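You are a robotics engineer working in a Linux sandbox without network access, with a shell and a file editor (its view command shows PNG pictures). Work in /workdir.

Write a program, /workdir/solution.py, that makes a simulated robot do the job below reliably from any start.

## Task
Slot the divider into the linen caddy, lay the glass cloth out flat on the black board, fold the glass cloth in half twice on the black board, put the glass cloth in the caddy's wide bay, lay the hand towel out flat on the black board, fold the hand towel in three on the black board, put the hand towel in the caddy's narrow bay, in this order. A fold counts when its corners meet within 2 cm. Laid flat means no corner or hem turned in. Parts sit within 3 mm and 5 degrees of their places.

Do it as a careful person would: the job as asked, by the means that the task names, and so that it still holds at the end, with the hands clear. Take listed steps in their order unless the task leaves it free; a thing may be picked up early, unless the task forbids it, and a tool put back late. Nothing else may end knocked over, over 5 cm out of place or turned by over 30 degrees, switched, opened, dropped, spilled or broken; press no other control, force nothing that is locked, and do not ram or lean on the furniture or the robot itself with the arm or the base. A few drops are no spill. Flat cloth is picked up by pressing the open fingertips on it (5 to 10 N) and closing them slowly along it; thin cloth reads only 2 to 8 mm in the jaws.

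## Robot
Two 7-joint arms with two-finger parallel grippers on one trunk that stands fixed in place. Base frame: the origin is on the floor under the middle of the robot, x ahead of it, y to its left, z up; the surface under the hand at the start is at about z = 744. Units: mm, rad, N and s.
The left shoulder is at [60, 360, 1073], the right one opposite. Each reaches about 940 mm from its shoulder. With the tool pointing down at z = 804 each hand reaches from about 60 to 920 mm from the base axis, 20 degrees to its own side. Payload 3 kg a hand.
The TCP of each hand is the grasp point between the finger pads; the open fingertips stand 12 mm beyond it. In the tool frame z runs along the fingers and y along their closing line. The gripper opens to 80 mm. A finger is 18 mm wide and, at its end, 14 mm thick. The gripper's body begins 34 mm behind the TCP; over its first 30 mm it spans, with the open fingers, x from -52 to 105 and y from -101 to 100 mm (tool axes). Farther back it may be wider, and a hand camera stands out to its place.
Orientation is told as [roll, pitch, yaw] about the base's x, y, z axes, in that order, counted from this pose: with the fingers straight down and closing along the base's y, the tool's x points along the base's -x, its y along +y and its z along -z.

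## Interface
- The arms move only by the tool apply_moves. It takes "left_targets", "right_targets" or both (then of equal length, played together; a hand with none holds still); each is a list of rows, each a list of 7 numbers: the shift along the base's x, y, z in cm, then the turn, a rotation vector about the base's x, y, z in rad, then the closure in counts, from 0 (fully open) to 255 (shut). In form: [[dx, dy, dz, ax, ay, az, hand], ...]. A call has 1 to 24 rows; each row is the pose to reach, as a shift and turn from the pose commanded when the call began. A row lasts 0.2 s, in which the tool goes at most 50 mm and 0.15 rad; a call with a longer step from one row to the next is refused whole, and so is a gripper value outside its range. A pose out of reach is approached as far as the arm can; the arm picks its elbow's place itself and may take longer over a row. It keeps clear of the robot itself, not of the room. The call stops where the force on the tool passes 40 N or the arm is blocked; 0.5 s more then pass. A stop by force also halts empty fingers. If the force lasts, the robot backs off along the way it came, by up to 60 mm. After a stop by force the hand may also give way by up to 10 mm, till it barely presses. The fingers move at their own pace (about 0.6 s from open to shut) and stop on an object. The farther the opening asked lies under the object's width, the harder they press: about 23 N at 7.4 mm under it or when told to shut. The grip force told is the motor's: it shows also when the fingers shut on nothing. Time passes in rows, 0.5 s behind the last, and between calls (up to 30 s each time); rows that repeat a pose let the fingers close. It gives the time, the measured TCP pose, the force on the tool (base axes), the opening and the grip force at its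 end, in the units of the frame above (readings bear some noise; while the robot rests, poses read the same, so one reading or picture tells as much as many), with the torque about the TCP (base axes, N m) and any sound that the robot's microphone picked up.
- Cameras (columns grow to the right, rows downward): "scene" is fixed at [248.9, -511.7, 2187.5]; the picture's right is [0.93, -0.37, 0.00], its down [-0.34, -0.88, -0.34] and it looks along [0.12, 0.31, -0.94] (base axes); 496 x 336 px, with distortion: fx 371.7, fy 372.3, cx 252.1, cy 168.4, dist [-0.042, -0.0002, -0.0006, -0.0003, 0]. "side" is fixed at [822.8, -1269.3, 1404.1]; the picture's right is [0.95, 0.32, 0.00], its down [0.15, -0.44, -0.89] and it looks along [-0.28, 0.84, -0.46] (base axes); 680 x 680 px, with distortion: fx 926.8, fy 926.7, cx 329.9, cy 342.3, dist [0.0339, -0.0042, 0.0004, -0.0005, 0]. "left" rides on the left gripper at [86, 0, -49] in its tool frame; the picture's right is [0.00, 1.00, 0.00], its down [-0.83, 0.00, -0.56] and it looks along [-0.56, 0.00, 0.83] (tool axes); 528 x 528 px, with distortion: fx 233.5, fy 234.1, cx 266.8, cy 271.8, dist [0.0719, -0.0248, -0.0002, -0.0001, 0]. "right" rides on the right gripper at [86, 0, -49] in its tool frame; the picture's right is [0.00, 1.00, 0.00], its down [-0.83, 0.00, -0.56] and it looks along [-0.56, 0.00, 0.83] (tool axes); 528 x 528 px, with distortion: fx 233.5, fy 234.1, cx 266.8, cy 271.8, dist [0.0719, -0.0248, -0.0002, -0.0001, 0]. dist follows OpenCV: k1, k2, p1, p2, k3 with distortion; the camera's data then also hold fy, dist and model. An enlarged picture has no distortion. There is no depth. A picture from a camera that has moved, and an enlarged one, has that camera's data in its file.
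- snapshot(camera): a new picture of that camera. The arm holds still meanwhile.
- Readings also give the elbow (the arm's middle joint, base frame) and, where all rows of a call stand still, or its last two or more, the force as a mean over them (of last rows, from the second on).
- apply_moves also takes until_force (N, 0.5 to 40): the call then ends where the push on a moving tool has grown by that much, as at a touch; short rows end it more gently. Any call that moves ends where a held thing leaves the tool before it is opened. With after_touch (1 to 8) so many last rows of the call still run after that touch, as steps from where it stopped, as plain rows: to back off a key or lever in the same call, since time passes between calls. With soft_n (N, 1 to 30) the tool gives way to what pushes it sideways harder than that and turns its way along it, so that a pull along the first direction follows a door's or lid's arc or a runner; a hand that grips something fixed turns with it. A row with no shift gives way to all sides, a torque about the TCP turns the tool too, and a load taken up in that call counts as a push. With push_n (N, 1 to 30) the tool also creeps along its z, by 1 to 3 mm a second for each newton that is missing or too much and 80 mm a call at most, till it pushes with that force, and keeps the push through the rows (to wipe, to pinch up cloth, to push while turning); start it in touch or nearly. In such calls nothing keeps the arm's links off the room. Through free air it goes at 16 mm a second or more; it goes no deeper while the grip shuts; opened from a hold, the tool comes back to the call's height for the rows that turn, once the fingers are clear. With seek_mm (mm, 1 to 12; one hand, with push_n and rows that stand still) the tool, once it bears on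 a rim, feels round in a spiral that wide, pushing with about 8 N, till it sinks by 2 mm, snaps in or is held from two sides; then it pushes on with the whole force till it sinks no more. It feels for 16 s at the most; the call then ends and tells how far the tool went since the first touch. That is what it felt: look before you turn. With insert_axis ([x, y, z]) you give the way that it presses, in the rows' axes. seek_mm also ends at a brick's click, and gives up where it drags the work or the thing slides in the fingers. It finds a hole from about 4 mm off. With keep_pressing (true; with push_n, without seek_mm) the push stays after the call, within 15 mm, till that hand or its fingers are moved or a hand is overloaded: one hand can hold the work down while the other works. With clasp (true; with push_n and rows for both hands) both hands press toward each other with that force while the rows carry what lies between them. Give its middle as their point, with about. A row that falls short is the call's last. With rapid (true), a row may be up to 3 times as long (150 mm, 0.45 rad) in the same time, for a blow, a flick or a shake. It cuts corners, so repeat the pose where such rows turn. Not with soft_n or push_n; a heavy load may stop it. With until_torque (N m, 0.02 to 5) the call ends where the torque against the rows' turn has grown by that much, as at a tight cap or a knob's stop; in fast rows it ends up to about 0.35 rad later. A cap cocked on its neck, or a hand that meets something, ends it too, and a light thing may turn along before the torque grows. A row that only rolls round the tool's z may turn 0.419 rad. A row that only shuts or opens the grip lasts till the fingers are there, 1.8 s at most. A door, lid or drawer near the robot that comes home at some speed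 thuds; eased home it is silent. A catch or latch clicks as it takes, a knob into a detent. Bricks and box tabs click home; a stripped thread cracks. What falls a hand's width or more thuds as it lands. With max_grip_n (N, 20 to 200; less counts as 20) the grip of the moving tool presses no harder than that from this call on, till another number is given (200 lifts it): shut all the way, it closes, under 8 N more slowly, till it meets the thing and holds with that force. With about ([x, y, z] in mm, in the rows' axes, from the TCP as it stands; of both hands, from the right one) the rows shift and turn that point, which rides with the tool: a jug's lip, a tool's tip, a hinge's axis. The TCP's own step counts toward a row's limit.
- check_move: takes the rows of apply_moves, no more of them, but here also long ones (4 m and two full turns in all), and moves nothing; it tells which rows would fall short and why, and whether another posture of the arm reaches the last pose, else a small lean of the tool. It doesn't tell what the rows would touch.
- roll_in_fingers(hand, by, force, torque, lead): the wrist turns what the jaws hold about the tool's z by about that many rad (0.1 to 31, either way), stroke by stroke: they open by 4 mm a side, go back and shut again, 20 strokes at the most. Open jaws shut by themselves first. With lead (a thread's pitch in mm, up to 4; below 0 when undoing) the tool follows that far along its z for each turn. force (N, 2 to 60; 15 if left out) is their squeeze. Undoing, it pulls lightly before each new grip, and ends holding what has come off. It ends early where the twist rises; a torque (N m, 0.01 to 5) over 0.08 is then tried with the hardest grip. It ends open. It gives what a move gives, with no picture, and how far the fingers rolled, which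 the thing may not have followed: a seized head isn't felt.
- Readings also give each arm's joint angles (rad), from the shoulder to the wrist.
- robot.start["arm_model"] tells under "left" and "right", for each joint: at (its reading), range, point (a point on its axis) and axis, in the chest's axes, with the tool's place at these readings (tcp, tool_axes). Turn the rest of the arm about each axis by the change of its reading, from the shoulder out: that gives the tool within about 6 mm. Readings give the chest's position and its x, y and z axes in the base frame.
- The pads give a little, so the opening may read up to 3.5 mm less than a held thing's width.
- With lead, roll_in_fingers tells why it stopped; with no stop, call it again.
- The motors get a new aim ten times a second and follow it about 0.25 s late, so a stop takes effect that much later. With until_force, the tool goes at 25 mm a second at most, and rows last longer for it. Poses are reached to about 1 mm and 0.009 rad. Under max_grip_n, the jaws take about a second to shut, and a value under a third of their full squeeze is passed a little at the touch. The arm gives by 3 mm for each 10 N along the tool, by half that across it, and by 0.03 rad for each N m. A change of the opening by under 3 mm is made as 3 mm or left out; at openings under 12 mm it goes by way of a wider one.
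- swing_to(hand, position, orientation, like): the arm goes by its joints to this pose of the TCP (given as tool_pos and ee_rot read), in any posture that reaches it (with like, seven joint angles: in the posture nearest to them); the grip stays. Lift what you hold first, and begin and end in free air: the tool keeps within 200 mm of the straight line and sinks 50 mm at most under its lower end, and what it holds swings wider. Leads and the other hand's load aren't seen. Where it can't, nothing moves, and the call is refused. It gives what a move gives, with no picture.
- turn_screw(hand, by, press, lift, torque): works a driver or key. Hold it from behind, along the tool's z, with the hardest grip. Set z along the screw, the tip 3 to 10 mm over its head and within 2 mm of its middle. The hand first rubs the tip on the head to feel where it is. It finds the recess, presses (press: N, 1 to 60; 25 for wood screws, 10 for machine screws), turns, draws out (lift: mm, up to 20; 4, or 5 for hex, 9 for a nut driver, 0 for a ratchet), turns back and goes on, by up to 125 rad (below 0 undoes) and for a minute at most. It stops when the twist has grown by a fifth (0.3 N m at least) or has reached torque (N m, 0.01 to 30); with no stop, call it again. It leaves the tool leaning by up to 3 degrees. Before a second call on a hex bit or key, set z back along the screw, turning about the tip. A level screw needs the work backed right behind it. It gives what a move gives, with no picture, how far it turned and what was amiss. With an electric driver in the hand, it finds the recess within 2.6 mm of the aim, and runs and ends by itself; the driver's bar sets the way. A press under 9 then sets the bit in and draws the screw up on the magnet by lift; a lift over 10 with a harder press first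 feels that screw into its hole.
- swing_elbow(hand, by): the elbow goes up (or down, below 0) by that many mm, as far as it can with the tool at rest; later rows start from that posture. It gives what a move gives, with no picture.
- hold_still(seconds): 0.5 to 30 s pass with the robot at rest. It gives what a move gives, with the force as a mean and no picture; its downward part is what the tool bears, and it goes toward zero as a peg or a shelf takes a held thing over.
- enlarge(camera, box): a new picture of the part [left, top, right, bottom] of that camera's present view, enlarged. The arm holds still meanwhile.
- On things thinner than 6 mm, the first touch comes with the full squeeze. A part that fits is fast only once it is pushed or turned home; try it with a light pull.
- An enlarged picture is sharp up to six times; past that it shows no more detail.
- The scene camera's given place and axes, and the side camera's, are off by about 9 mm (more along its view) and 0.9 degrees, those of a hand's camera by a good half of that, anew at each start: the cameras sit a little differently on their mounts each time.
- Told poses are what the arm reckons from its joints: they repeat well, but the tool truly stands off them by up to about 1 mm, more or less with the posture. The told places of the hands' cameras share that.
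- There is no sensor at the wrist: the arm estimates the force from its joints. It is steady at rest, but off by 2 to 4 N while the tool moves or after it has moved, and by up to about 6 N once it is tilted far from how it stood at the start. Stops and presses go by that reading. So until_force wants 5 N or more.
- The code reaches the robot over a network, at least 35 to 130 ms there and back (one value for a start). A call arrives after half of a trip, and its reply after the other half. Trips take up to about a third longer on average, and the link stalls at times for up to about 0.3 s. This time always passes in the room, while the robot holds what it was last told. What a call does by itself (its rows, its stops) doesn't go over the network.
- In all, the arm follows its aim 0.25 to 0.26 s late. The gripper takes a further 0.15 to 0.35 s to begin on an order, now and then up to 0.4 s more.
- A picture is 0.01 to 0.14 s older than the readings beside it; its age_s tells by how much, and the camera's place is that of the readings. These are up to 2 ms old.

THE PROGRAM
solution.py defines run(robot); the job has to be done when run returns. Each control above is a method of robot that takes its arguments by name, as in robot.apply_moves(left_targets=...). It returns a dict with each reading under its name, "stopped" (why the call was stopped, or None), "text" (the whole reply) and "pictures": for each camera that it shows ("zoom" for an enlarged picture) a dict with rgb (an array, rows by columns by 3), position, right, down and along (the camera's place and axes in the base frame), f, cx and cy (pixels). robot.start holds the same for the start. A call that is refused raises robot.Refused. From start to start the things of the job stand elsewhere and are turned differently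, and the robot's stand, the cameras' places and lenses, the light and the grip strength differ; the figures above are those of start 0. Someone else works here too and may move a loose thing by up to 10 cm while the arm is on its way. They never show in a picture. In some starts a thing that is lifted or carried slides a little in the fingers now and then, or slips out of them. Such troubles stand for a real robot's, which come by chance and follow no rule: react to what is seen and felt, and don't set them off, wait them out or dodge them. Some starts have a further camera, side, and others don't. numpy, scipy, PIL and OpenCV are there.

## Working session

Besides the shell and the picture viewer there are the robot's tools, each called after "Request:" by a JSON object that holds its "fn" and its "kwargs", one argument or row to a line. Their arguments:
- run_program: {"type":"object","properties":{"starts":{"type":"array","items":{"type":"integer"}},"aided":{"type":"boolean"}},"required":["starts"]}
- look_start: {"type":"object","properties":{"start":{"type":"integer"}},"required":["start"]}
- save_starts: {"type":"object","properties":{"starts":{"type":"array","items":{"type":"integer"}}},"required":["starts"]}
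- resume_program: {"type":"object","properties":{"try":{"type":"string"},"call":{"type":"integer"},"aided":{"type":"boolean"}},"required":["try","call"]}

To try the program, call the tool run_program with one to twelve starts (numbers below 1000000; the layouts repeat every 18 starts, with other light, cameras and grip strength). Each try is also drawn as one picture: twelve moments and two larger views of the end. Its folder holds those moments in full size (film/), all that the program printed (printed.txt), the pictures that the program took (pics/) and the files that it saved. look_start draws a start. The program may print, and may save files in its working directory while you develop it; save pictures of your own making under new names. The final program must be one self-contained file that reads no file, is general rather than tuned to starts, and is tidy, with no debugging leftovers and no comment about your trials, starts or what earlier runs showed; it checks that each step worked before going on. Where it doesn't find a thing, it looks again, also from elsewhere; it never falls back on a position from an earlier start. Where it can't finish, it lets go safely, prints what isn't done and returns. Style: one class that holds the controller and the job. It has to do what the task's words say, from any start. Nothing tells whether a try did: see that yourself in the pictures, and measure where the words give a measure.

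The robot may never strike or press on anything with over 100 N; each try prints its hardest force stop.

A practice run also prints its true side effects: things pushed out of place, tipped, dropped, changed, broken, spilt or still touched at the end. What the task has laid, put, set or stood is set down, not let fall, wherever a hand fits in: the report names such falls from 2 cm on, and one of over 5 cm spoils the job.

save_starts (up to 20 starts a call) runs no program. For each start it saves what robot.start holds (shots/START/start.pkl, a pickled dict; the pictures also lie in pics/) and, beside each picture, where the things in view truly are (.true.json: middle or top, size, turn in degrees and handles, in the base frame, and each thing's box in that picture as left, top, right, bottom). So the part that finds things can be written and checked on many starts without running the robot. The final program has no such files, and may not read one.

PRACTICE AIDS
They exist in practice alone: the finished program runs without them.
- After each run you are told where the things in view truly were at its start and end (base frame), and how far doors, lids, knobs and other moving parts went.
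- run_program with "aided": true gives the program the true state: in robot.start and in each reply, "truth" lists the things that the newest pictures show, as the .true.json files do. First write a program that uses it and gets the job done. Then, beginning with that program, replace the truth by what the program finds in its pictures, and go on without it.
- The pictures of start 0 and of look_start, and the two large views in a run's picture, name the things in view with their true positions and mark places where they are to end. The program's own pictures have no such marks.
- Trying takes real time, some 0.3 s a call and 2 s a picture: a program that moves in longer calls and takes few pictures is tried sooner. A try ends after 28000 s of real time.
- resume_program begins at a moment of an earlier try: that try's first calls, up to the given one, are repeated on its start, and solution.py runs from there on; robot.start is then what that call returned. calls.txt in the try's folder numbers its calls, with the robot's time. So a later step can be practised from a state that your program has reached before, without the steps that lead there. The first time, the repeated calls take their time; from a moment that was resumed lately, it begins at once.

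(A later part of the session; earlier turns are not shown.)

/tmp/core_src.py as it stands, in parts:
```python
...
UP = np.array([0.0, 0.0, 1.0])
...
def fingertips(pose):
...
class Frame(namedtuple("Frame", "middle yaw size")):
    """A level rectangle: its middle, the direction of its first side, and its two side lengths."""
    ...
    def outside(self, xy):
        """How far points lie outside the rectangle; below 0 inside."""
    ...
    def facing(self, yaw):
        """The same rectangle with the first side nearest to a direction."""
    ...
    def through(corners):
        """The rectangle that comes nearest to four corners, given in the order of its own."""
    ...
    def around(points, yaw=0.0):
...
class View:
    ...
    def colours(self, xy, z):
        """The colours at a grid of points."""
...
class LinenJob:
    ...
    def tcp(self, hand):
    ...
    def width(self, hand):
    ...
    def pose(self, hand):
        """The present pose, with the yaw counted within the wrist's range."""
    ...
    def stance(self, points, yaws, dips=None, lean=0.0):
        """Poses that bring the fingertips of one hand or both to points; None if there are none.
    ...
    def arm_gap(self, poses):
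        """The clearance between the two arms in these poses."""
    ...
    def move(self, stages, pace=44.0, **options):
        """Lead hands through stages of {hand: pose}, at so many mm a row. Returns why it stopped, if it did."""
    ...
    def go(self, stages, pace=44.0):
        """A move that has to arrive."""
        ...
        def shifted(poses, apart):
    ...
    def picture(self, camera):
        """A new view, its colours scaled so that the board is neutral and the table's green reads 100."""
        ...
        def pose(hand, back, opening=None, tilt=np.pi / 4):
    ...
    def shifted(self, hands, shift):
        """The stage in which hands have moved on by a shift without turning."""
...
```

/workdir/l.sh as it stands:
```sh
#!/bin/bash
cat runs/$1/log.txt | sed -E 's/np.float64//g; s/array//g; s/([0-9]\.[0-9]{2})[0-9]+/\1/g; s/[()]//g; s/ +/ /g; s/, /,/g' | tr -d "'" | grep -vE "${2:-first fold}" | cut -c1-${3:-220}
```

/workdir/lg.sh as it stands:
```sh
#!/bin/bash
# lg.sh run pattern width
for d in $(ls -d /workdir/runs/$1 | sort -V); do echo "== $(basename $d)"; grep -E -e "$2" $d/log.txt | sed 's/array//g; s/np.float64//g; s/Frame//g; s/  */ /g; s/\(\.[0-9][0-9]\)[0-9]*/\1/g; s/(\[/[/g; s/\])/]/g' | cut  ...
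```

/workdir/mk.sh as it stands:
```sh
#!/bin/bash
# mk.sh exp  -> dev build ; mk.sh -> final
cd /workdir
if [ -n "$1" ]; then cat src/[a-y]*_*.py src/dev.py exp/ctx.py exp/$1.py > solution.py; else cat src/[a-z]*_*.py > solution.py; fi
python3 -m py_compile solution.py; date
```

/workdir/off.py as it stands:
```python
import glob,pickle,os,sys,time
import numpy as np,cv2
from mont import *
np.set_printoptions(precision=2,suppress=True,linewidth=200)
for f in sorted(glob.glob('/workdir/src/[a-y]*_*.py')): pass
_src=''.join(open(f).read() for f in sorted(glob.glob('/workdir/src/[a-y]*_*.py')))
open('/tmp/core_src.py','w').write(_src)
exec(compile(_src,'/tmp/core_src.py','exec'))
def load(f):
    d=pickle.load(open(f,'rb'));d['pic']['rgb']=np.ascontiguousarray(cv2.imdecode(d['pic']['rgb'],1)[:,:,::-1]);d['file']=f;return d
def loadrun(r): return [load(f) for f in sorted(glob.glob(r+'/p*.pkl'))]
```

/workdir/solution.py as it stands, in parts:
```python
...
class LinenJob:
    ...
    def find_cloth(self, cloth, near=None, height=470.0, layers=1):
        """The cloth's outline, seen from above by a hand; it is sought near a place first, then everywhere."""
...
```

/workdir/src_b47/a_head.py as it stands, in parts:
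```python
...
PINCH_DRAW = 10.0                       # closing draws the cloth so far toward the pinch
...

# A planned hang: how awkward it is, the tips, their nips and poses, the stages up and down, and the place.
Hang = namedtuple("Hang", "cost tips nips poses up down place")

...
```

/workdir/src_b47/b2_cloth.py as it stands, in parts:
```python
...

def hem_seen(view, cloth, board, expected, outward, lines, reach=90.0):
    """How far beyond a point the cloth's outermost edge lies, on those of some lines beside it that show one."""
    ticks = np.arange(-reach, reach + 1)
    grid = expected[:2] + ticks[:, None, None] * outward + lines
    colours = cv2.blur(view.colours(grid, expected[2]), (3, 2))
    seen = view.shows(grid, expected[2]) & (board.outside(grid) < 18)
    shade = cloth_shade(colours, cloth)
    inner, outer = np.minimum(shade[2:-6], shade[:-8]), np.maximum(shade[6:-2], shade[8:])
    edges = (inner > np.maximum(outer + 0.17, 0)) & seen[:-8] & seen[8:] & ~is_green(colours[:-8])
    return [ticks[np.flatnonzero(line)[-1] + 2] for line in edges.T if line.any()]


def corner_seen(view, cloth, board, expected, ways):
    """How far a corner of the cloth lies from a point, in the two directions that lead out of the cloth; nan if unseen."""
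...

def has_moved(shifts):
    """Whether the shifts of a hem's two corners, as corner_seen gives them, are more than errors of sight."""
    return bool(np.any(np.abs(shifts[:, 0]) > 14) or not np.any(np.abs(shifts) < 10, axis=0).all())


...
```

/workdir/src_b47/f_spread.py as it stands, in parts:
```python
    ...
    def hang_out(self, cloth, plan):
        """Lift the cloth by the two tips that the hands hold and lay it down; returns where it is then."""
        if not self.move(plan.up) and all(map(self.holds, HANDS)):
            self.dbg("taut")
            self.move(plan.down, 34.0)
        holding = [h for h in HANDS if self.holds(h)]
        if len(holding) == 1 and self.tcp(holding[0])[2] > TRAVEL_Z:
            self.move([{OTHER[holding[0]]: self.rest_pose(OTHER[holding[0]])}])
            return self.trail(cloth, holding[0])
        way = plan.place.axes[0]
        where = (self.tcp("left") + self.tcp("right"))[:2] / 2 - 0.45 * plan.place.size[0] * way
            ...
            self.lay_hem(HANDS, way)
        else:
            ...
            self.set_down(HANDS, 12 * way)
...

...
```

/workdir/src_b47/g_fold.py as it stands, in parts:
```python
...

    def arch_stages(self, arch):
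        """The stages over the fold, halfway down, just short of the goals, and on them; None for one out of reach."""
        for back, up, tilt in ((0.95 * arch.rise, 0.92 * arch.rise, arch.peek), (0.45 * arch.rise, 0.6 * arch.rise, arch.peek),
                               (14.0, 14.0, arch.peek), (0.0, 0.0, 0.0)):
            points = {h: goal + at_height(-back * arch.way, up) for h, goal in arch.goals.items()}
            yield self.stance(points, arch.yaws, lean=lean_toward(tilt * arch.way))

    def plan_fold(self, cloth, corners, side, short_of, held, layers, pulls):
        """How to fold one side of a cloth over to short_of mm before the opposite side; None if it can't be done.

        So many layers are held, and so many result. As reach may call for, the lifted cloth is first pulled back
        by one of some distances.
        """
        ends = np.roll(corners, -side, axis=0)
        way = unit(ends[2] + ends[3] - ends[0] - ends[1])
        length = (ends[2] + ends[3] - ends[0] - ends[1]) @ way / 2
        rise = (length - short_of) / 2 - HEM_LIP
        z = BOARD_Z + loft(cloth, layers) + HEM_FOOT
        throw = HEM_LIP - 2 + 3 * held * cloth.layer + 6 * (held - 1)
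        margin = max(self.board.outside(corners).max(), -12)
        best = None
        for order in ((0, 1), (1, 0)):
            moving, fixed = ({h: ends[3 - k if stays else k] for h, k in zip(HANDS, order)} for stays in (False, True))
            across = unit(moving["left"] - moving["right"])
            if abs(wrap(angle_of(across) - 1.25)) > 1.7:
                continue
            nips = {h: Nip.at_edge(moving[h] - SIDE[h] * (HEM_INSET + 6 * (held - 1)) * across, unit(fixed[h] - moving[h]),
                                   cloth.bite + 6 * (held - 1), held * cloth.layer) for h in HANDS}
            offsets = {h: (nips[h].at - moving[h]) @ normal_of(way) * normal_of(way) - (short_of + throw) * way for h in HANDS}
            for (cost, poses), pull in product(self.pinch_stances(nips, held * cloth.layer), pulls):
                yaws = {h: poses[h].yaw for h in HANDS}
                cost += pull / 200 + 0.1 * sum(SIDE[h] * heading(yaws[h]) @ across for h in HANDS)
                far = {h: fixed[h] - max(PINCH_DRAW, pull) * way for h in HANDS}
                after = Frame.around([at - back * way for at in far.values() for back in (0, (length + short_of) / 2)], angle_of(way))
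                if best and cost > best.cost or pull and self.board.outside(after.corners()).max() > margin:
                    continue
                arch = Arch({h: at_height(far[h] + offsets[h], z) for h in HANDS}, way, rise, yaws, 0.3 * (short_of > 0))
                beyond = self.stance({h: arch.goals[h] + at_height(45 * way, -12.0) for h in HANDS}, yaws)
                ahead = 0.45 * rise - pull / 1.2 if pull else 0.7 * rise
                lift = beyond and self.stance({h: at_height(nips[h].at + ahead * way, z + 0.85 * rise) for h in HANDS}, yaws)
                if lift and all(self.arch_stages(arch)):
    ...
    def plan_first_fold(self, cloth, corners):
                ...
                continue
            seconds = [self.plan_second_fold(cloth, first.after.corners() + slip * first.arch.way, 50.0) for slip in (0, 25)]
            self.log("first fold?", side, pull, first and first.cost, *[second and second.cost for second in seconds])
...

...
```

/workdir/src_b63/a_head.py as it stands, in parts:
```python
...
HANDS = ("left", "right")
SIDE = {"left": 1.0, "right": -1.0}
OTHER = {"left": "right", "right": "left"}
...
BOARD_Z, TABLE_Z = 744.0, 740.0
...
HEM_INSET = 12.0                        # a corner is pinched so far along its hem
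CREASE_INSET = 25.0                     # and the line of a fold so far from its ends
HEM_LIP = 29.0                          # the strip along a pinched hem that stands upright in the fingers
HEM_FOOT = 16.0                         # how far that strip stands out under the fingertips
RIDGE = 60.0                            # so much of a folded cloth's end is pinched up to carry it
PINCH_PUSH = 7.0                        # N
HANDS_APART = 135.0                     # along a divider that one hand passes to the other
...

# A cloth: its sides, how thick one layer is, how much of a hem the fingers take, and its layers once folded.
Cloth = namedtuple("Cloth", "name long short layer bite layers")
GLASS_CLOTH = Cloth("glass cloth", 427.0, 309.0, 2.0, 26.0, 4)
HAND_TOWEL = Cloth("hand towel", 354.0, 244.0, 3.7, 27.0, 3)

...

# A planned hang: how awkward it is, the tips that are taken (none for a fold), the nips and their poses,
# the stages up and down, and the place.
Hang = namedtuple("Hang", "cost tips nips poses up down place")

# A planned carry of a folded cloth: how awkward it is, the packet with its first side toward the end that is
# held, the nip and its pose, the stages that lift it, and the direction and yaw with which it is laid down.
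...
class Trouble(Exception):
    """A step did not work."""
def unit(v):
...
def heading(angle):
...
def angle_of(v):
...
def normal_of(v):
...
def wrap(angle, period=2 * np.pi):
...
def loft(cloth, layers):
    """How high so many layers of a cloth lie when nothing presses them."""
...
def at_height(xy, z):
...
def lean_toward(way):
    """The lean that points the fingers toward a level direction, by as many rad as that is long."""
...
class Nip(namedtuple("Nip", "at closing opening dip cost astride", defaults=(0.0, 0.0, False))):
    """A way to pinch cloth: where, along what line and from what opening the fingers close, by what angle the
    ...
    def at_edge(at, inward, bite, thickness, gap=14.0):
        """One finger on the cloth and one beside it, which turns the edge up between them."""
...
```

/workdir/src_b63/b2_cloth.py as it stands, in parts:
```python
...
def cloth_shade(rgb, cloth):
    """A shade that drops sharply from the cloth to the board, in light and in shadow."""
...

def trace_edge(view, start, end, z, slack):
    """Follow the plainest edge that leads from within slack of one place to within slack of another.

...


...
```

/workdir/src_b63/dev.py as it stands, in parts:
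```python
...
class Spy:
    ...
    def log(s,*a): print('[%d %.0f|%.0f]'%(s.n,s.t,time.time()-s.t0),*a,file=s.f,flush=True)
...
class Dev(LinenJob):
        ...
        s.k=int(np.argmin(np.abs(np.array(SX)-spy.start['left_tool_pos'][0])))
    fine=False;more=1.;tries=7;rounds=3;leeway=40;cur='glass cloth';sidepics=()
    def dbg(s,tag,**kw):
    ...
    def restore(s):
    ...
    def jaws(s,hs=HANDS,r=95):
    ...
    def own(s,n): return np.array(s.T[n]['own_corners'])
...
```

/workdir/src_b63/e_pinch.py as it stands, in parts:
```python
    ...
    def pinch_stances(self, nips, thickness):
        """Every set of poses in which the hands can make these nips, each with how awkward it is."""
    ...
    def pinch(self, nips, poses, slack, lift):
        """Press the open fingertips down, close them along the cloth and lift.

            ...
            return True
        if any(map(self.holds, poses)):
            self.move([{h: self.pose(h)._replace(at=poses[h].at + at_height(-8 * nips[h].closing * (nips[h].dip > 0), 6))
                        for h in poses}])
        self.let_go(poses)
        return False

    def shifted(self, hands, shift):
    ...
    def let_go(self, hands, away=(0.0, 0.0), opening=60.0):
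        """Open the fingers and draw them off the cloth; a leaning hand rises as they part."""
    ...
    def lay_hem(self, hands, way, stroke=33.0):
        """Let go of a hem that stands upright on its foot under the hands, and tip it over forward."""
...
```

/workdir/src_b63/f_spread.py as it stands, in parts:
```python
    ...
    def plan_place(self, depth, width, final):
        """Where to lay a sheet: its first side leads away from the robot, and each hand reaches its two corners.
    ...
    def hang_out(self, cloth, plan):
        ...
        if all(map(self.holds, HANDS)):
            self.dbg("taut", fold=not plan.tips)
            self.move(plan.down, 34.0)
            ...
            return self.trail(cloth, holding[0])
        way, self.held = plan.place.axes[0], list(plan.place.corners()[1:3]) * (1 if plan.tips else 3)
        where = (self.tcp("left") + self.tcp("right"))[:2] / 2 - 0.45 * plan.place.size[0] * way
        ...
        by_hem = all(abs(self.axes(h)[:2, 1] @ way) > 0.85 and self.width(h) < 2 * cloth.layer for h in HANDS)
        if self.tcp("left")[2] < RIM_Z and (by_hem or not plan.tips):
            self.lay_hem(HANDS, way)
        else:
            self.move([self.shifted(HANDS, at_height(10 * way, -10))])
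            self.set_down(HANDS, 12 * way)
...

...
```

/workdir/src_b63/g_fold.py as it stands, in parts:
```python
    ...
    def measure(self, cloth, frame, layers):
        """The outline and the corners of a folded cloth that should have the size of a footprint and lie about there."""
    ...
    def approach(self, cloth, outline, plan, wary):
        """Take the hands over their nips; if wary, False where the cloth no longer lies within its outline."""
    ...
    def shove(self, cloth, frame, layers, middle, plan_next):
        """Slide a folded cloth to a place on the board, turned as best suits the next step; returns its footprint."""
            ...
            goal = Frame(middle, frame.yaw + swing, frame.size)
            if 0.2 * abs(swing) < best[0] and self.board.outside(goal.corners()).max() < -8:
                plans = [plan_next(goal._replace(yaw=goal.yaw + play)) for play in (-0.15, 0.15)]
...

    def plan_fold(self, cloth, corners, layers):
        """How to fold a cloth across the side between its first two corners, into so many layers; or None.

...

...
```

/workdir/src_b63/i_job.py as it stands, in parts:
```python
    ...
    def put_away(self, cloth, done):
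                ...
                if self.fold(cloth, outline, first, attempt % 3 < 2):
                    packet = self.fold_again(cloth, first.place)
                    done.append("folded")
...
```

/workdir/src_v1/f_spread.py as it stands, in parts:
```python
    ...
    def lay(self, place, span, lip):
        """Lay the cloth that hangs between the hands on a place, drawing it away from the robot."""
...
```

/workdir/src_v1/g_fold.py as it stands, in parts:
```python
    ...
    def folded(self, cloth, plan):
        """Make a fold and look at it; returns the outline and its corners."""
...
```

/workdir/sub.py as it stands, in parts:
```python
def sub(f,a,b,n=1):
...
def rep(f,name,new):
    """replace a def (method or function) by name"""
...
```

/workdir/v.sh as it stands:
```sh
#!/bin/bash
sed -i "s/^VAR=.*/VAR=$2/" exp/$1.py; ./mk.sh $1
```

```bash
cd /workdir; ./lg.sh '069*' 'REL|EXC|Error' 200;./lg.sh '070*' 'REL|EXC|Error' 200; python3 pv.py 6 250 right '0[67][90]_start27' 0 99
```

```text
== 069_start27
[6 308|25] REL (15, (746.7)) w 2.4 41.5 z 757.5 -0.5 [[0, -15, 2], [0, -13, 1]]
[15 318|67] REL (15, (746.8)) w 3.1 41.8 z 759.4 -1.6 [[1, -9, 11], [0, -10, 9]]
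[24 328|107] REL (110, (746.0)) w 2.8 41.9 z 755.6 -2.8 [[-39, -91, -11], [-37, -93, -11]]
[33 339|148] REL (110, (746.0)) w 3.1 41.9 z 758.0 -3.2 [[-38, -82, -2], [-46, -71, -9]]
[42 349|189] REL (15, (746.4)) w 2.4 42.2 z 757.7 -1.5 [[-1, -14, -1], [-31, -13, -10]]
[51 361|228] REL (15, (746.3)) w 3.1 42.0 z 760.1 -2.6 [[0, -4, 17], [-1, -10, 7]]
== 070_start27
[6 314|46] REL (15, (746.3)) w 3.1 10.4 z 757.6 -1.0 [[-1, -15, 3], [0, -12, 5]]
[15 325|85] REL (15, (746.5)) w 1.8 42.2 z 760.0 -2.0 [[0, -13, 14], [-30, -14, -14]]
[24 342|156] REL (110, (745.8)) w 5.2 41.6 z 757.0 -0.9 [[-35, -99, -1], [-34, -102, -1]]
[33 360|220] REL (110, (745.7)) w 6.6 15.5 z 758.0 -3.4 [[-25, -104, 1], [-39, -96, -13]]
[42 376|280] REL (15, (746.3)) w 2.8 13.8 z 758.1 0.1 [[0, -11, 30], [-1, -3, 21]]
[51 393|345] REL (15, (748.2)) w 2.1 42.1 z 760.7 -0.9 [[-1, -8, 23], [-1, -12, 6]]
14
```

```bash
cd /workdir && python3 pk.py 6 250 069:6,15,24,33,42,51 070:6,15,24,33,42,51
```

```text
(no output)
```

View /workdir/view/a.png

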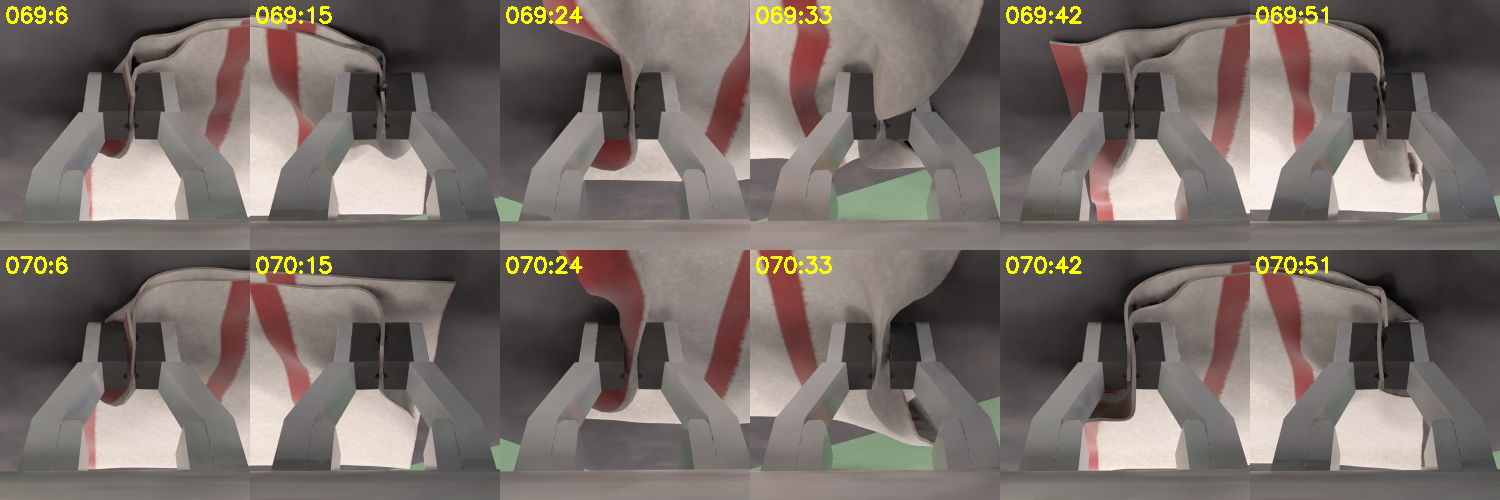

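```bash
cd /workdir && cat > /tmp/p.py <<'EOF'
from sub import *
old=open('src_b47/b2_cloth.py').read()
piece=old[old.index('def hem_seen'):old.index('def has_moved')]
sub('src/b2_cloth.py','def trace_edge',piece+'def trace_edge')
sub('src/a_head.py',"CREASE_INSET = 25.0                     # and the line of a fold so far from its ends\n","")
sub('src/a_head.py',"PINCH_PUSH = 7.0  ","PINCH_DRAW = 8.0                        # closing draws the cloth so far toward the pinch\nPINCH_PUSH = 7.5  ")
sub('src/a_head.py',"HEM_FOOT = 16.0","HEM_FOOT = 15.0")
sub('src/a_head.py','''# A planned hang: how awkward it is, the tips that are taken (none for a fold), the nips and their poses,
# the stages up and down, and the place.
''','''# A planned hang: how awkward it is, the tips, their nips and poses, the stages up and down, and the place.
''')
sub('src/a_head.py','''# A planned carry''','''# A planned fold: how awkward it is, the corners that move, their nips and poses, the stages that lift them,
# the arch that follows, the corners that stay, and the footprint and the layers that result.
Fold = namedtuple("Fold", "cost near nips poses up arch far after layers")

# The way of two hands over a fold: where the fingertips end, the direction, the height, the yaws, and by
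# how much the hands lean on the way so as to see ahead.
Arch = namedtuple("Arch", "goals way rise yaws peek")

# A planned carry''')
g=open('src/g_fold.py').read()
g=g[:g.index('    def plan_fold')]+'''    def arch_stages(self, arch):
        """The stages over the fold, halfway down, just short of the goals, and on them; None for one out of reach."""
        for back, up, tilt in ((0.95 * arch.rise, 0.92 * arch.rise, arch.peek), (0.45 * arch.rise, 0.6 * arch.rise, arch.peek),
                               (14.0, 14.0, arch.peek), (0.0, 0.0, 0.0)):
            points = {h: goal + at_height(-back * arch.way, up) for h, goal in arch.goals.items()}
            yield self.stance(points, arch.yaws, lean=lean_toward(tilt * arch.way))

    def fold_options(self, cloth, near, far, layers):
        """The ways to carry two corners, one for each hand, over toward two others so that so many layers result."""
        held, short_of = layers // 2, (cloth.long / 3 + 3) * (cloth.layers - layers == 1)
        span, across = np.mean([far[h] - near[h] for h in HANDS], axis=0), unit(near["left"] - near["right"])
        way, length = unit(span), np.linalg.norm(span)
        far = {h: far[h] - PINCH_DRAW * way for h in HANDS}
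        after = Frame.around([at - back * way for at in far.values() for back in (0, (length + short_of) / 2)], angle_of(way))
        insets = {h: -SIDE[h] * (HEM_INSET + 3 * (held - 1)) * across for h in HANDS}
        nips = {h: Nip.at_edge(near[h] + insets[h], way, *((cloth.bite, cloth.layer), DOUBLE_NIP)[held - 1]) for h in HANDS}
        z, rise = BOARD_Z + loft(cloth, layers) + HEM_FOOT, (length - short_of) / 2 - HEM_LIP
        goals = {h: at_height(far[h] + insets[h] - (short_of + cloth.throws[layers > 2]) * way, z) for h in HANDS}
        for cost, poses in self.pinch_stances(nips, held * cloth.layer):
            yaws = {h: poses[h].yaw for h in HANDS}
            arch = Arch(goals, way, rise, yaws, 0.3 * (short_of > 0))
            up = [self.stance({h: at_height(nips[h].at + ahead * way, height) for h in HANDS}, yaws)
                  for ahead, height in ((34.0, BOARD_Z + 48), (0.7 * rise, z + 0.85 * rise))]
            beyond = self.stance({h: goals[h] + at_height(45 * way, -12.0) for h in HANDS}, yaws)
            if beyond and all(up) and all(self.arch_stages(arch)):
                cost += sum(0.2 * SIDE[h] * heading(yaws[h]) @ across + 0.2 + 2 * np.linalg.norm(beyond[h].lean) for h in HANDS)
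                cost += max(60 - min(self.arm_gap(poses), self.arm_gap(beyond)), 0) / 40
                yield Fold(cost, near, nips, poses, up, arch, far, after, layers)

    def plan_fold(self, cloth, corners, layers):
        """The best fold into so many layers across the side between the first two corners; None if there is none.

        The last fold in three carries the second corner toward the first; any other may go either way.
        """
        options = []
        for ring in [np.roll(corners, 2, axis=0)] + [corners] * (layers != 3):
            for ends in (ring, ring[::-1]):
                if abs(wrap(angle_of(ends[3] - ends[0]) - 1.25)) < 1.7:
                    options += self.fold_options(cloth, dict(zip(HANDS, ends[[3, 0]])), dict(zip(HANDS, ends[[2, 1]])), layers)
        return min(options, key=lambda plan: plan.cost, default=None)

    def stays_behind(self, hand, cloth, plan):
        """Whether a hand that has lifted a corner still sees cloth where that lay."""
        view, inward = self.picture(hand), unit(plan.near[OTHER[hand]] - plan.near[hand])
        patch = plan.near[hand] + np.arange(-2.0, 12.0)[:, None, None] * plan.arch.way + np.arange(4.0, 22.0)[:, None] * inward
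        covered = np.mean(cloth_shade(view.colours(patch, BOARD_Z + cloth.layer), cloth) > self.bare)
        self.dbg("behind", hand=hand, covered=covered, shade=np.percentile(cloth_shade(view.colours(patch, BOARD_Z + cloth.layer), cloth), [10, 50, 90]).round(2).tolist(), w=self.width(hand), f=self.state[hand + "_finger_force"])
        return covered > 0.4

    def take_corners(self, cloth, plan):
        """Pinch two corners with all their layers and lift them a little; False if they lie on the board again."""
        if not self.pinch(plan.nips, plan.poses, 4.0, at_height(8 * plan.arch.way, 25)):
            return False
        self.move(plan.up[:1], 24.0)
        if all(map(self.holds, HANDS)) and not (plan.layers == 4 and any(self.stays_behind(h, cloth, plan) for h in HANDS)):
            return True
        self.put_back(plan.nips, plan.poses)
        return False

    def corner_shift(self, hand, cloth, expected, way, across):
        """How far from where it is expected a hand's camera sees a corner, ahead and to the left; nan if unseen."""
        view = self.picture(hand)
        view.last_row = 0.3
        return corner_seen(view, cloth, self.board, expected, np.array([way, SIDE[hand] * across])) * (1, SIDE[hand])

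    def fold(self, cloth, outline, plan, wary):
        """Carry two corners over, steering by the two that stay; False if it hasn't taken them up."""
        if not (self.approach(cloth, outline, plan, wary) and self.take_corners(cloth, plan)):
            return False
        arch, way = plan.arch, plan.arch.way
        across = normal_of(way) * np.sign(normal_of(way) @ (plan.far["left"] - plan.far["right"]))
        offsets = {h: at_height(plan.far[h], outline.z) - arch.goals[h] for h in HANDS}
        stages = list(self.arch_stages(arch))
        for look in range(4):
            self.move(stages[1:3] if look else [plan.up[1], stages[0]], 24.0)
            seen = np.array([self.corner_shift(h, cloth, arch.goals[h] + offsets[h], way, across) for h in HANDS])
            self.dbg("fold top", seen=seen.tolist())
            ahead, aside = np.nan_to_num(np.where(np.isnan(seen), seen[::-1], seen)).T
            arch = arch._replace(goals={h: arch.goals[h] + at_height(ahead[k] * way + aside.mean() * across, 0.0)
                                        for k, h in enumerate(HANDS)})
            stages = [new or old for new, old in zip(self.arch_stages(arch), stages)]
            if look and ahead.max() < 10:
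                break
        self.move(stages[3:], 15.0)
        self.dbg("fold down", way=way, w=[self.width(h) for h in HANDS])
        self.lay_hem(HANDS, way)
        return True

    def fold_again(self, cloth, sheet):
        """Make the second fold of a cloth that lies about a footprint, its hems ahead.

        Returns the packet's footprint, with its first side leading to an end that has only hems.
        """
        for attempt in range(8):
            outline, corners = self.measure(cloth, sheet, 2)
            sheet = Frame.through(corners)._replace(size=sheet.size)
            corners = np.roll(corners, int(cloth is GLASS_CLOTH), axis=0)
            plan = self.plan_fold(cloth, corners, cloth.layers) if self.board.outside(corners).max() < -15 else None
            self.log("second fold", plan and plan.cost)
            if plan is None or plan.cost > 0.6 + 1.5 * attempt:
                lying = Frame.through(corners)
                goal = self.shove(cloth, lying, 2, self.plan_place(*lying.size + 90, True).middle,
                                  lambda frame: self.plan_fold(cloth, frame.corners(), cloth.layers))
                sheet = Frame(goal.middle, sheet.yaw + goal.yaw - lying.yaw, sheet.size)
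            elif self.fold(cloth, outline, plan, attempt % 3 < 2):
                return plan.after.facing(sheet.yaw + np.pi / 2 * (cloth is HAND_TOWEL))
        raise Trouble("the %s can't be taken up for its second fold" % cloth.name)
'''
open('src/g_fold.py','w').write(g)
sub('src/a_head.py','''# A cloth: its sides, how thick one layer is, how much of a hem the fingers take, and its layers once folded.
Cloth = namedtuple("Cloth", "name long short layer bite layers")
GLASS_CLOTH = Cloth("glass cloth", 427.0, 309.0, 2.0, 26.0, 4)
HAND_TOWEL = Cloth("hand towel", 354.0, 244.0, 3.7, 27.0, 3)''','''# A cloth: its sides, how thick one layer is, how much of a hem the fingers take, its layers once folded, and
# for each fold how far ahead of the fingers the hem comes to lie.
Cloth = namedtuple("Cloth", "name long short layer bite layers throws")
GLASS_CLOTH = Cloth("glass cloth", 427.0, 309.0, 2.0, 26.0, 4, (33.0, 43.0))
HAND_TOWEL = Cloth("hand towel", 354.0, 244.0, 3.7, 27.0, 3, (43.0, 36.0))''')
sub('src/a_head.py',"RIDGE = 60.0 ","DOUBLE_NIP = (32.0, 2.9, 10.0)          # bite, pressed thickness and gap with which two hems are pinched at once\nRIDGE = 60.0 ")
sub('src/e_pinch.py','''        if any(map(self.holds, poses)):
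            self.move([{h: self.pose(h)._replace(at=poses[h].at + at_height(-8 * nips[h].closing * (nips[h].dip > 0), 6))
                        for h in poses}])
        self.let_go(poses)
        return False
''','''        self.put_back(nips, poses)
        return False

    def put_back(self, nips, poses):
        """Lower whatever has been pinched up to where it lay, and let go."""
        if any(map(self.holds, poses)):
            self.move([{h: p._replace(at=p.at + at_height(-4 * nips[h].closing * (nips[h].dip > 0), 5)) for h, p in poses.items()}], 24.0)
        self.let_go(poses)
''')
sub('src/f_spread.py',"list(plan.place.corners()[1:3]) * (1 if plan.tips else 3)","list(plan.place.corners()[1:3])")
sub('src/f_spread.py',"and (by_hem or not plan.tips):","and by_hem:")
sub('src/f_spread.py','self.dbg("taut", fold=not plan.tips)','self.dbg("taut")')
sub('src/i_job.py',"first.place","first.after")
sub('src/g_fold.py','''        self.lay_hem(HANDS, way)
''','''        self.lay_hem(HANDS, way)
        self.held = list(plan.after.corners()[::3]) * 3
''')
sub('src/g_fold.py',"goal.corners()).max() < -8:","goal.corners()).max() < -28:")
sub('src/dev.py',"fine=False;","fine=False;bare=4.6;")
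EOF
PYTHONPATH=. python3 /tmp/p.py && echo APPLIED; cat t8.py | head -30; cat t14.py | head -30
```

```text
APPLIED
from off import *
class R:
    start=pickle.load(open('shots/0/start.pkl','rb'))
class J(LinenJob):
    out=[]
    def log(s,*a):
        if a[0]=='first fold?':s.out.append('%d/%d:%s,%s,%s'%(a[1],a[2],*['%.1f'%x if x is not None else '-' for x in a[3:]]))
    def dbg(s,*a,**k):pass
def job(c):
    j=J(R());j.board=Frame(np.array(c,float),0.,np.array([520.,440]));j.caddy=Frame(j.board.world((-95,-433)),0.,CADDY_SIZE);j.table=Frame(j.board.world((55,-58)),0.,np.array([690.,1400]));j.slot=23.;return j
BOARDS=[(525,28),(675,-22),(625,-272),(525,-222),(575,-22),(625,28),(575,-322),(525,-72),(525,-372),(625,-222),(525,-272)]
if __name__=='__main__':
  for c in BOARDS:
    j=job(c)
    for cl in(GLASS_CLOTH,HAND_TOWEL):
        t=time.time();j.out=[];pl=j.plan_place(cl.long,cl.short,True);p=j.plan_first_fold(cl,pl.corners())
        print(c,cl.name[0],pl.middle-c,'%.2f'%pl.yaw,*j.out,'%.1fs'%(time.time()-t))
from t8 import *
from multiprocessing import Pool
J.more=1.
def _slide(s,a,b,t):
    s.travel=lambda *a:True
    LinenJob.slide(s,a,b,t)
J.slide=_slide
def f(c):
    j=job(c);out=[]
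    for cl in(GLASS_CLOTH,HAND_TOWEL):
        j.heap=Frame(j.board.world((170,380)),0.,np.array([190.,220])) if cl is GLASS_CLOTH else None
        A=j.plan_place(cl.long,cl.short,True);r=[];t=time.time();S=lambda F:'%s%.2f'%((F.middle-c).astype(int),F.yaw)
        for dx,dy,da in((15,25,-.12),(15,-25,.12),(-15,-25,-.12),(0,0,0)):
            F=Frame(A.middle+(dx,dy),A.yaw+da,A.size);p=j.plan_fold(cl,F.corners(),2);r.append('%.1f'%p.cost if p else '--')
        try:
            r.append(S(p.place));k=np.roll(p.place.corners(),int(cl is GLASS_CLOTH),axis=0);q=j.plan_fold(cl,k,cl.layers)
            if q is None or q.cost>1:
                L=Frame.through(k);g=j.shove(cl,L,2,j.plan_place(*L.size+40,True).middle,lambda fr:j.plan_fold(cl,fr.corners(),cl.layers));r.append('shove%.1f'%(g.yaw-L.yaw));q=j.plan_fold(cl,g.corners(),cl.layers)
            r.append('2nd %.1f %s'%(q.cost,S(q.place)))
            for sg in(-1,1):
                P=q.place.facing(q.place.yaw+sg*np.pi/2);w=j.plan_carry(cl,P);r.append('carry %.1f'%w.cost if w else 'nocarry')
        except Exception as e: r.append(repr(e))
        out.append('%s %s %s %.1fs'%(cl.name[0],S(A),' '.join(r),(time.time()-t)))
    return '%s\n  %s\n  %s'%(c,*out)
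if __name__=='__main__':
    for o in Pool(2).map(f,BOARDS):print(o)
```

```bash
cd /workdir && cat > /tmp/p.py <<'EOF'
from sub import *
rep('src/g_fold.py','stays_behind','''    def stays_behind(self, hand, cloth, plan):
        """Whether a hand that has lifted a corner still sees cloth where that lay."""
        view, inward = self.picture(hand), unit(plan.near[OTHER[hand]] - plan.near[hand])
        patch = plan.near[hand] + np.arange(-2.0, 12.0)[:, None, None] * plan.arch.way + np.arange(4.0, 22.0)[:, None] * inward
        there, beside = (cloth_shade(view.colours(patch - aside * inward, BOARD_Z), cloth) for aside in (0.0, 38.0))
        self.dbg("behind", hand=hand, shade=np.percentile(there - np.median(beside), [10, 40, 60, 90]).round(2).tolist(), w=self.width(hand), f=self.state[hand + "_finger_force"])
        return np.mean(there > np.median(beside) + 0.4) > 0.4
''')
sub('src/dev.py',"bare=4.6;","")
s=open('t14.py').read().replace('p.place','p.after').replace('q.place','q.after').replace('L.size+40','L.size+90').replace('q.cost>1','q.cost>.6')
s=s.replace("if q is None or","r.append('(%.1f)'%q.cost if q else '(-)')\n            if q is None or")
open('t14.py','w').write(s)
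EOF
PYTHONPATH=. python3 /tmp/p.py && echo APPLIED; cat > exp/e27.py <<'EOF'
VAR=0
class Exp(Dev):
    sidepics=('fold down','stroked');tries=1;rounds=1;leeway=800
    def dbg(s,tag,**k):
        if tag in('fold down','opened','stroked'): s.jaws(HANDS,130)
        super().dbg(tag,**k)
    def main(s):
        s.restore();c=GLASS_CLOTH;s.robot.snapshot(camera='scene');own=s.own(c.name)[:,:2]
        o=s.find_cloth(c,np.array([570.,-280]),380.,2);fr=Frame.around(o.points);fr=fr.facing(angle_of(own.mean(0)-fr.middle))
        p=s.fold_again(c,fr);s.measure(c,p.facing(p.yaw+np.pi/2),4)
EOF
./v.sh e27 0; python3 /tmp/undef.py solution.py; head -12 off.py; python3 t14.py
```

```text
APPLIED
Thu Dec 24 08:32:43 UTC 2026
self.?  {'rounds', 'leeway', 'at', 'yaw', 'tries', 'closing'}
unused {'work', 'json', 'VAR', '__getattr__'}
import glob,pickle,os,sys,time
import numpy as np,cv2
from mont import *
np.set_printoptions(precision=2,suppress=True,linewidth=200)
for f in sorted(glob.glob('/workdir/src/[a-y]*_*.py')): pass
_src=''.join(open(f).read() for f in sorted(glob.glob('/workdir/src/[a-y]*_*.py')))
open('/tmp/core_src.py','w').write(_src)
exec(compile(_src,'/tmp/core_src.py','exec'))
def load(f):
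    d=pickle.load(open(f,'rb'));d['pic']['rgb']=np.ascontiguousarray(cv2.imdecode(d['pic']['rgb'],1)[:,:,::-1]);d['file']=f;return d
def loadrun(r): return [load(f) for f in sorted(glob.glob(r+'/p*.pkl'))]
(525, 28)
  g [0 0]0.05 0.0 -0.0 0.0 0.0 [-98  -4]-3.09 (1.0) shove0.9 2nd 0.0 [ 54 -42]-0.66 carry 0.1 carry 0.1 1.5s
  h [0 0]0.05 0.0 -0.0 0.0 0.0 [50  2]0.05 (0.0) 2nd 0.0 [-1  0]-3.09 carry 0.2 carry 0.2 0.2s
(675, -22)
  g [-25  20]0.00 -- -- 0.8 1.1 [73 19]0.00 (-) shove-1.7 2nd 0.1 [28  9]-0.15 carry 0.2 carry 0.3 0.9s
  h [-55   0]0.05 0.0 0.2 0.0 0.0 [-105   -2]-3.09 (0.0) 2nd 0.0 [-53   0]0.05 carry 0.2 carry 0.2 0.2s
(625, -272)
  g [-20  30]0.05 -- -- -- -- AttributeError("'NoneType' object has no attribute 'after'") 0.1s
  h [-25  15]0.45 0.9 1.3 1.0 1.1 [-70  -6]-2.69 (1.4) shove-0.4 2nd 0.1 [-13  16]0.02 carry 0.2 carry 0.2 1.4s
(525, -222)
  g [ 5 10]0.15 0.2 0.0 1.0 0.0 [-92  -4]-2.99 (-) shove1.3 2nd 0.3 [73 -4]-0.13 carry 0.2 carry 0.2 1.7s
  h [ 0 30]0.05 0.0 0.2 0.0 -0.0 [-50  27]-3.09 (0.0) 2nd 0.0 [ 1 30]0.05 carry 0.2 carry 0.2 0.3s
(575, -22)
  g [0 0]0.05 0.0 0.2 0.0 0.0 [-98  -4]-3.09 (1.0) shove1.3 2nd 0.0 [ 67 -15]-0.23 carry 0.2 carry 0.2 1.6s
  h [0 0]0.05 0.0 0.0 0.0 0.0 [-50  -2]-3.09 (0.0) 2nd 0.0 [1 0]0.05 carry 0.2 carry 0.2 0.3s
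(625, 28)
  g [-25 -19]0.00 0.3 0.7 0.3 0.0 [-123  -20]-3.14 (1.5) shove1.3 2nd 0.0 [ 41 -39]-0.28 carry 0.2 carry 0.2 1.0s
  h [-30 -10]0.05 0.0 0.2 0.0 0.0 [-80 -12]-3.09 (0.0) 2nd 0.0 [-28  -9]0.05 carry 0.2 carry 0.2 0.3s
(575, -322)
  g [-5 15]0.15 -- 2.0 -- 1.0 [92 29]0.15 (-) shove-1.3 2nd 1.9 [-82  -8]-2.71 carry 0.2 carry 0.2 1.2s
  h [-25  15]0.40 1.0 1.3 1.1 1.2 [-71  -4]-2.74 (1.5) shove-0.4 2nd 0.4 [-13  13]-0.03 carry 0.2 carry 0.2 1.1s
(525, -72)
  g [5 0]0.05 0.0 -0.0 0.1 -0.0 [-93  -4]-3.09 (0.8) shove0.9 2nd 0.0 [ 54 -42]-0.66 carry 0.1 carry 0.1 1.6s
  h [0 0]0.05 0.0 0.0 0.0 0.0 [-50  -2]-3.09 (0.0) 2nd 0.0 [1 0]0.05 carry 0.2 carry 0.2 0.2s
(525, -372)
  g [-5 15]0.15 -- 2.0 -- 1.0 [92 29]0.15 (-) shove-1.3 2nd 2.0 [42 48]0.43 carry 0.2 carry 0.2 1.7s
  h [-25  15]0.40 0.9 1.6 1.2 1.3 [-71  -4]-2.74 (1.6) shove-0.4 2nd 0.9 [-8 13]-0.03 carry 0.2 carry 0.2 1.5s
(625, -222)
  g [-20  30]0.05 -- 1.0 -- 0.8 [78 34]0.05 (-) shove1.7 2nd 1.1 [47 33]0.20 carry 0.2 carry 0.2 0.9s
  h [-55  60]0.05 0.0 0.1 0.0 0.0 [-4 62]0.05 (0.0) 2nd 0.0 [-56  59]-3.09 carry 0.2 carry 0.2 0.2s
(525, -272)
  g [ 0 10]0.15 0.4 0.0 1.1 0.1 [-97  -4]-2.99 (-) shove1.3 2nd 0.6 [63  0]-0.13 carry 0.2 carry 0.2 1.4s
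  h [-10  45]0.10 0.0 0.5 0.2 0.0 [-59  39]-3.04 (0.1) 2nd 0.1 [-8 45]0.10 carry 0.2 carry 0.2 0.3s
```

Request:
{"fn": "resume_program", "kwargs": {
  "try": "068_start27",
  "call": 189,
  "aided": true
}}

```text
start 27: the program ran to its end; ended at 348 s after 51 calls; force stops 0; side effects: none; picture: runs/071_start27/film.png
truly, at the start (base frame, mm): divider middle [741.0, -730.0, 766.0], turned 18.0 degrees; glass cloth middle [471.0, 39.0, 774.0], its own corners [[492.0, 18.0, 741.0], [493.0, -76.0, 757.0], [534.0, 0.0, 755.0], [405.0, 177.0, 741.0]], 16% lying open; black board top [575.0, -322.0, 744.0], turned -90.0 degrees; caddy's wide bay top [480.0, -836.0, 746.0], turned -90.0 degrees; hand towel middle [689.0, 56.0, 761.0], its own corners [[715.0, 52.0, 743.0], [744.0, -43.0, 765.0], [772.0, 33.0, 761.0], [710.0, 181.0, 746.0]], 31% lying open; caddy's narrow bay top [480.0, -651.0, 746.0], turned -90.0 degrees; linen caddy middle [480.0, -755.0, 767.0], turned -90.0 degrees
truly, at the end (base frame, mm): divider middle [479.0, -733.0, 772.0], turned 90.0 degrees; glass cloth middle [488.0, -311.0, 749.0], its own corners [[422.0, -419.0, 764.0], [451.0, -426.0, 753.0], [440.0, -430.0, 746.0], [429.0, -410.0, 761.0]], 25% lying open; black board top [575.0, -322.0, 744.0], turned -90.0 degrees; caddy's wide bay top [478.0, -836.0, 746.0], turned -90.0 degrees; hand towel middle [689.0, 56.0, 761.0], its own corners [[715.0, 52.0, 743.0], [744.0, -43.0, 765.0], [772.0, 33.0, 761.0], [710.0, 181.0, 746.0]], 31% lying open; caddy's narrow bay top [478.0, -651.0, 746.0], turned -90.0 degrees
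```

```bash
cd /workdir; ./l.sh '071*' xx 330; python3 pv.py 6 250 left,right,side '071*' 5 99
```

```text
[11 308|16] DBG measured {layers: 2,size: [218. ,319.8],errors: [-4.9,-5.2,-3.5,0.8],blunt: 3.07,strays: 2.99} [[636,-451,749],[397,-270,753],[386,-265,746],[636,-453,747]] 0.51
[11 308|16] second fold None
[15 315|36] slid [ 560.5 -301.8 746.1] [-0.9 0.9 9.6]
[19 318|45] DBG measured {layers: 2,size: [218. ,319.8],errors: [-6.8,-3.7,-4.2,-3.7],blunt: 2.78,strays: 5.16} [[731,-376,749],[435,-433,753],[424,-436,746],[732,-378,747]] 0.51
[19 318|45] second fold 1.63
[22 322|52] DBG pair {shown: 1.0,count: 1218} [[731,-376,749],[435,-433,753],[424,-436,746],[732,-378,747]] 0.51
[24 327|61] pinched [left,True,4.63,2.4,42.0,7.3,right,True,2.50,2.4,41.6,7.7]
[25 328|64] lifted [2.4,2.4]
[27 329|70] DBG behind {hand: left,shade: [-0.15,-0.12,-0.11,-0.08],w: 2.4,f: 41.9} [[691,-378,799],[451,-426,753],[440,-430,746],[691,-378,798]] 0.42
[28 329|71] DBG behind {hand: right,shade: [-0.1,-0.05,-0.04,-0.0],w: 2.4,f: 41.9} [[691,-378,799],[451,-426,753],[440,-430,746],[691,-378,799]] 0.42
[31 331|85] DBG fold top {seen: [[-8.0,7.0],[-8.0,-1.0]]} [[595,-398,898],[451,-426,753],[440,-430,746],[595,-398,897]] 0.27
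[34 333|99] DBG fold top {seen: [[-2.0,6.0],[-1.0,-5.0]]} [[495,-414,793],[451,-426,753],[440,-430,746],[495,-413,793]] 0.25
[37 335|107] DBG fold down {way: [-1. ,-0.2],w: [2.4,2.4]} [[482,-415,779],[451,-426,754],[440,-430,746],[483,-415,778]] 0.24
[50 344|143] untwist left 125.75 [0.01,-0.6,-0.69,2.49,-0.39,1.16,-0.41]
[51 348|146] untwisted [-0.77,-0.46,0.01,2.51,0.01,1.08,-0.75]
[51 348|146] DBG measured {layers: 4,size: [158.1,211.4],errors: [10. ,9.8,-5.3,-9.8],blunt: 8.2,strays: 15.53} [[422,-419,764],[451,-426,753],[440,-430,746],[429,-410,761]] 0.25
[51 348|146] END
25
```

View /workdir/view/a.png

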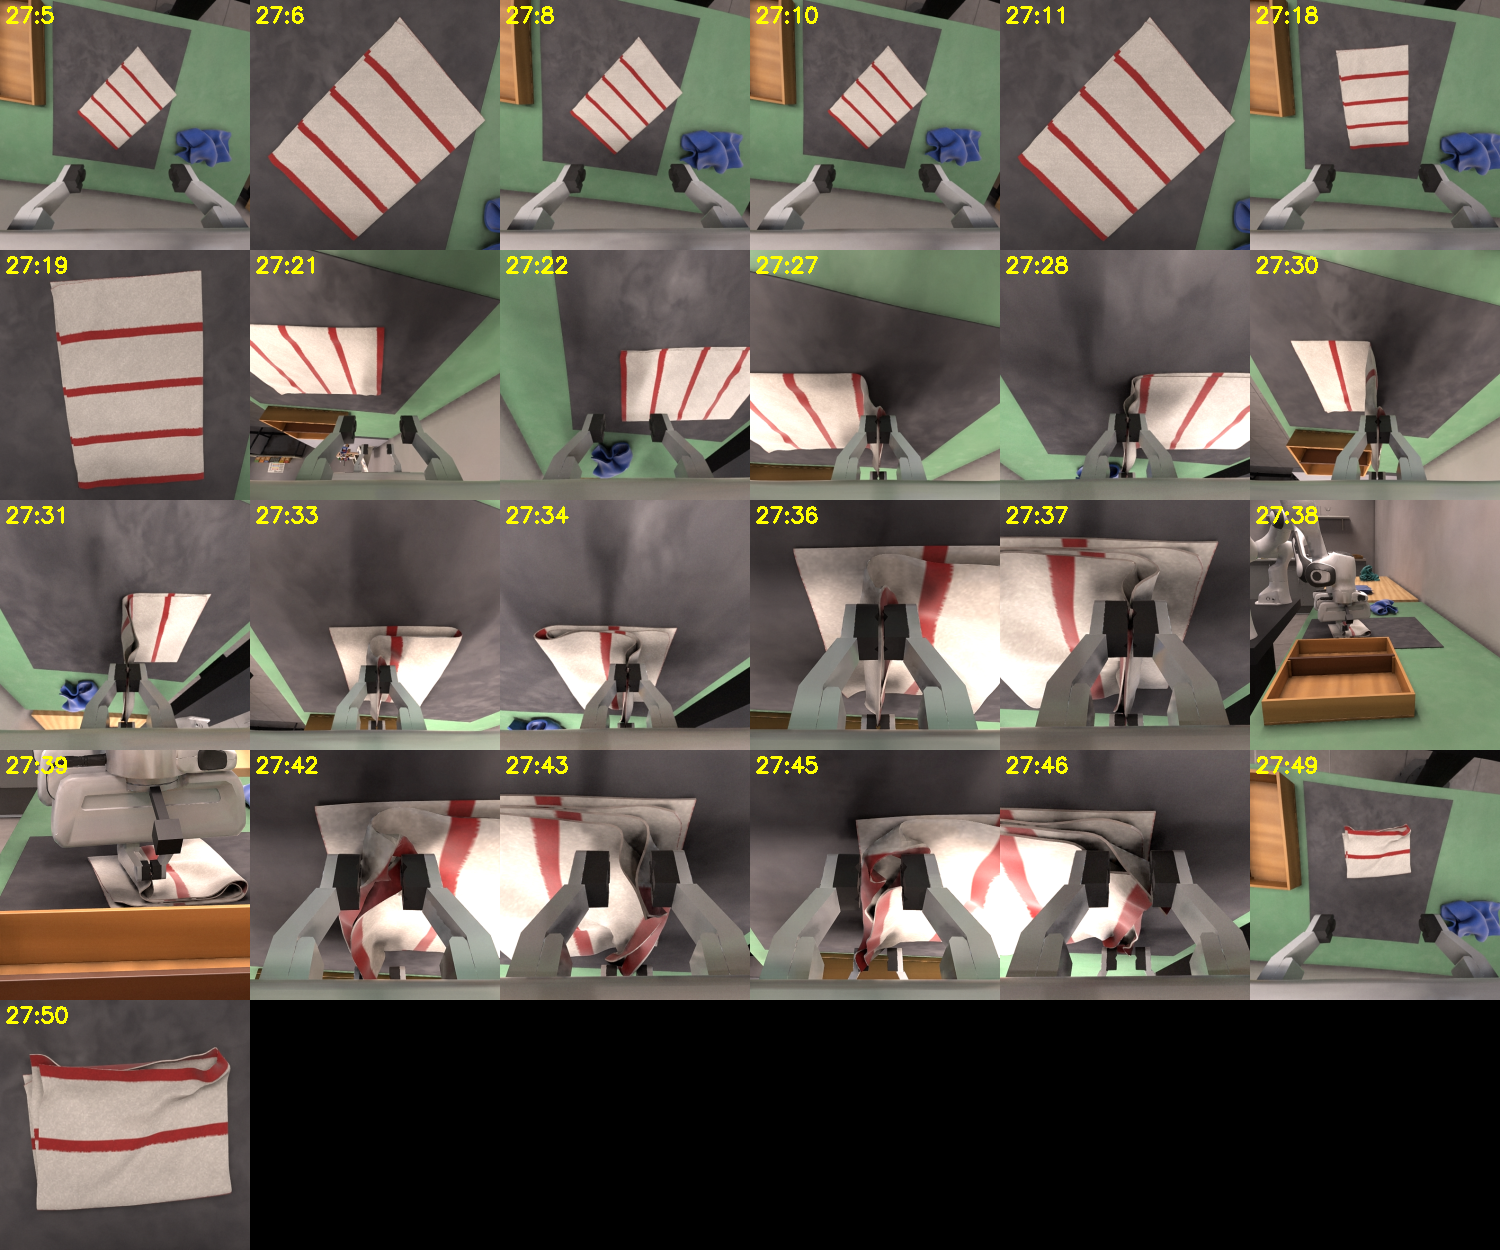

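```bash
cd /workdir && cat > exp/e28.py <<'EOF'
VAR=0
class Exp(Dev):
    def main(s):
        s.restore();c=GLASS_CLOTH;start={h:s.pose(h) for h in HANDS};ac=unit((s.tcp('left')-s.tcp('right'))[:2]);way=normal_of(ac)
        P=fingertips(start['right'])
        def st(a,z,op=None,wide=0):
            q=s.stance({h:at_height(fingertips(p)[:2]+a*way+SIDE[h]*wide*ac,744+z) for h,p in start.items()},{h:p.yaw for h,p in start.items()})
            return {h:p._replace(opening=op) for h,p in q.items()}
        def rel(tag,pic=True):
            if pic:s.jaws(HANDS,130)
            else:s.robot.snapshot(camera='scene')
            s.log('REL',tag,[np.round([(p-P)[:2]@way,(p-P)[:2]@ac,p[2]-744]).astype(int).tolist() for p in s.own(c.name)])
        # start: 14 short of the goal, z 42
        seqs=[[[(4,28,0,3),(16,24,0,3)],[(16,24,18,3)]*2,[(28,22,18,3)],[(34,20,64,3)]*2,[(85,17,64,3)]],
              [[(2,18,0,3),(22,14,0,3)],[(22,14,18,3)]*2,[(34,15,34,3),(46,15,50,3)],[(80,15,50,3)]],
              [[(2,22,0,3),(22,18,0,3)],[(22,18,70,3)]*2,[(90,16,70,3)]]][VAR]
        for k,q in enumerate(seqs):
            s.move([st(*x) for x in q],12.);rel(q[-1],k in(0,len(seqs)-2,len(seqs)-1))
        s.move([s.shifted(HANDS,70*UP)]);rel('end')
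EOF
./v.sh e28 0; sed -n 221,225p runs/071_start27/calls.txt
```

```text
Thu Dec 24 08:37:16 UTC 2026
221 333.4 s apply_moves
222 333.5 s snapshot
223 333.6 s snapshot
224 334.7 s apply_moves
225 334.8 s enlarge
```

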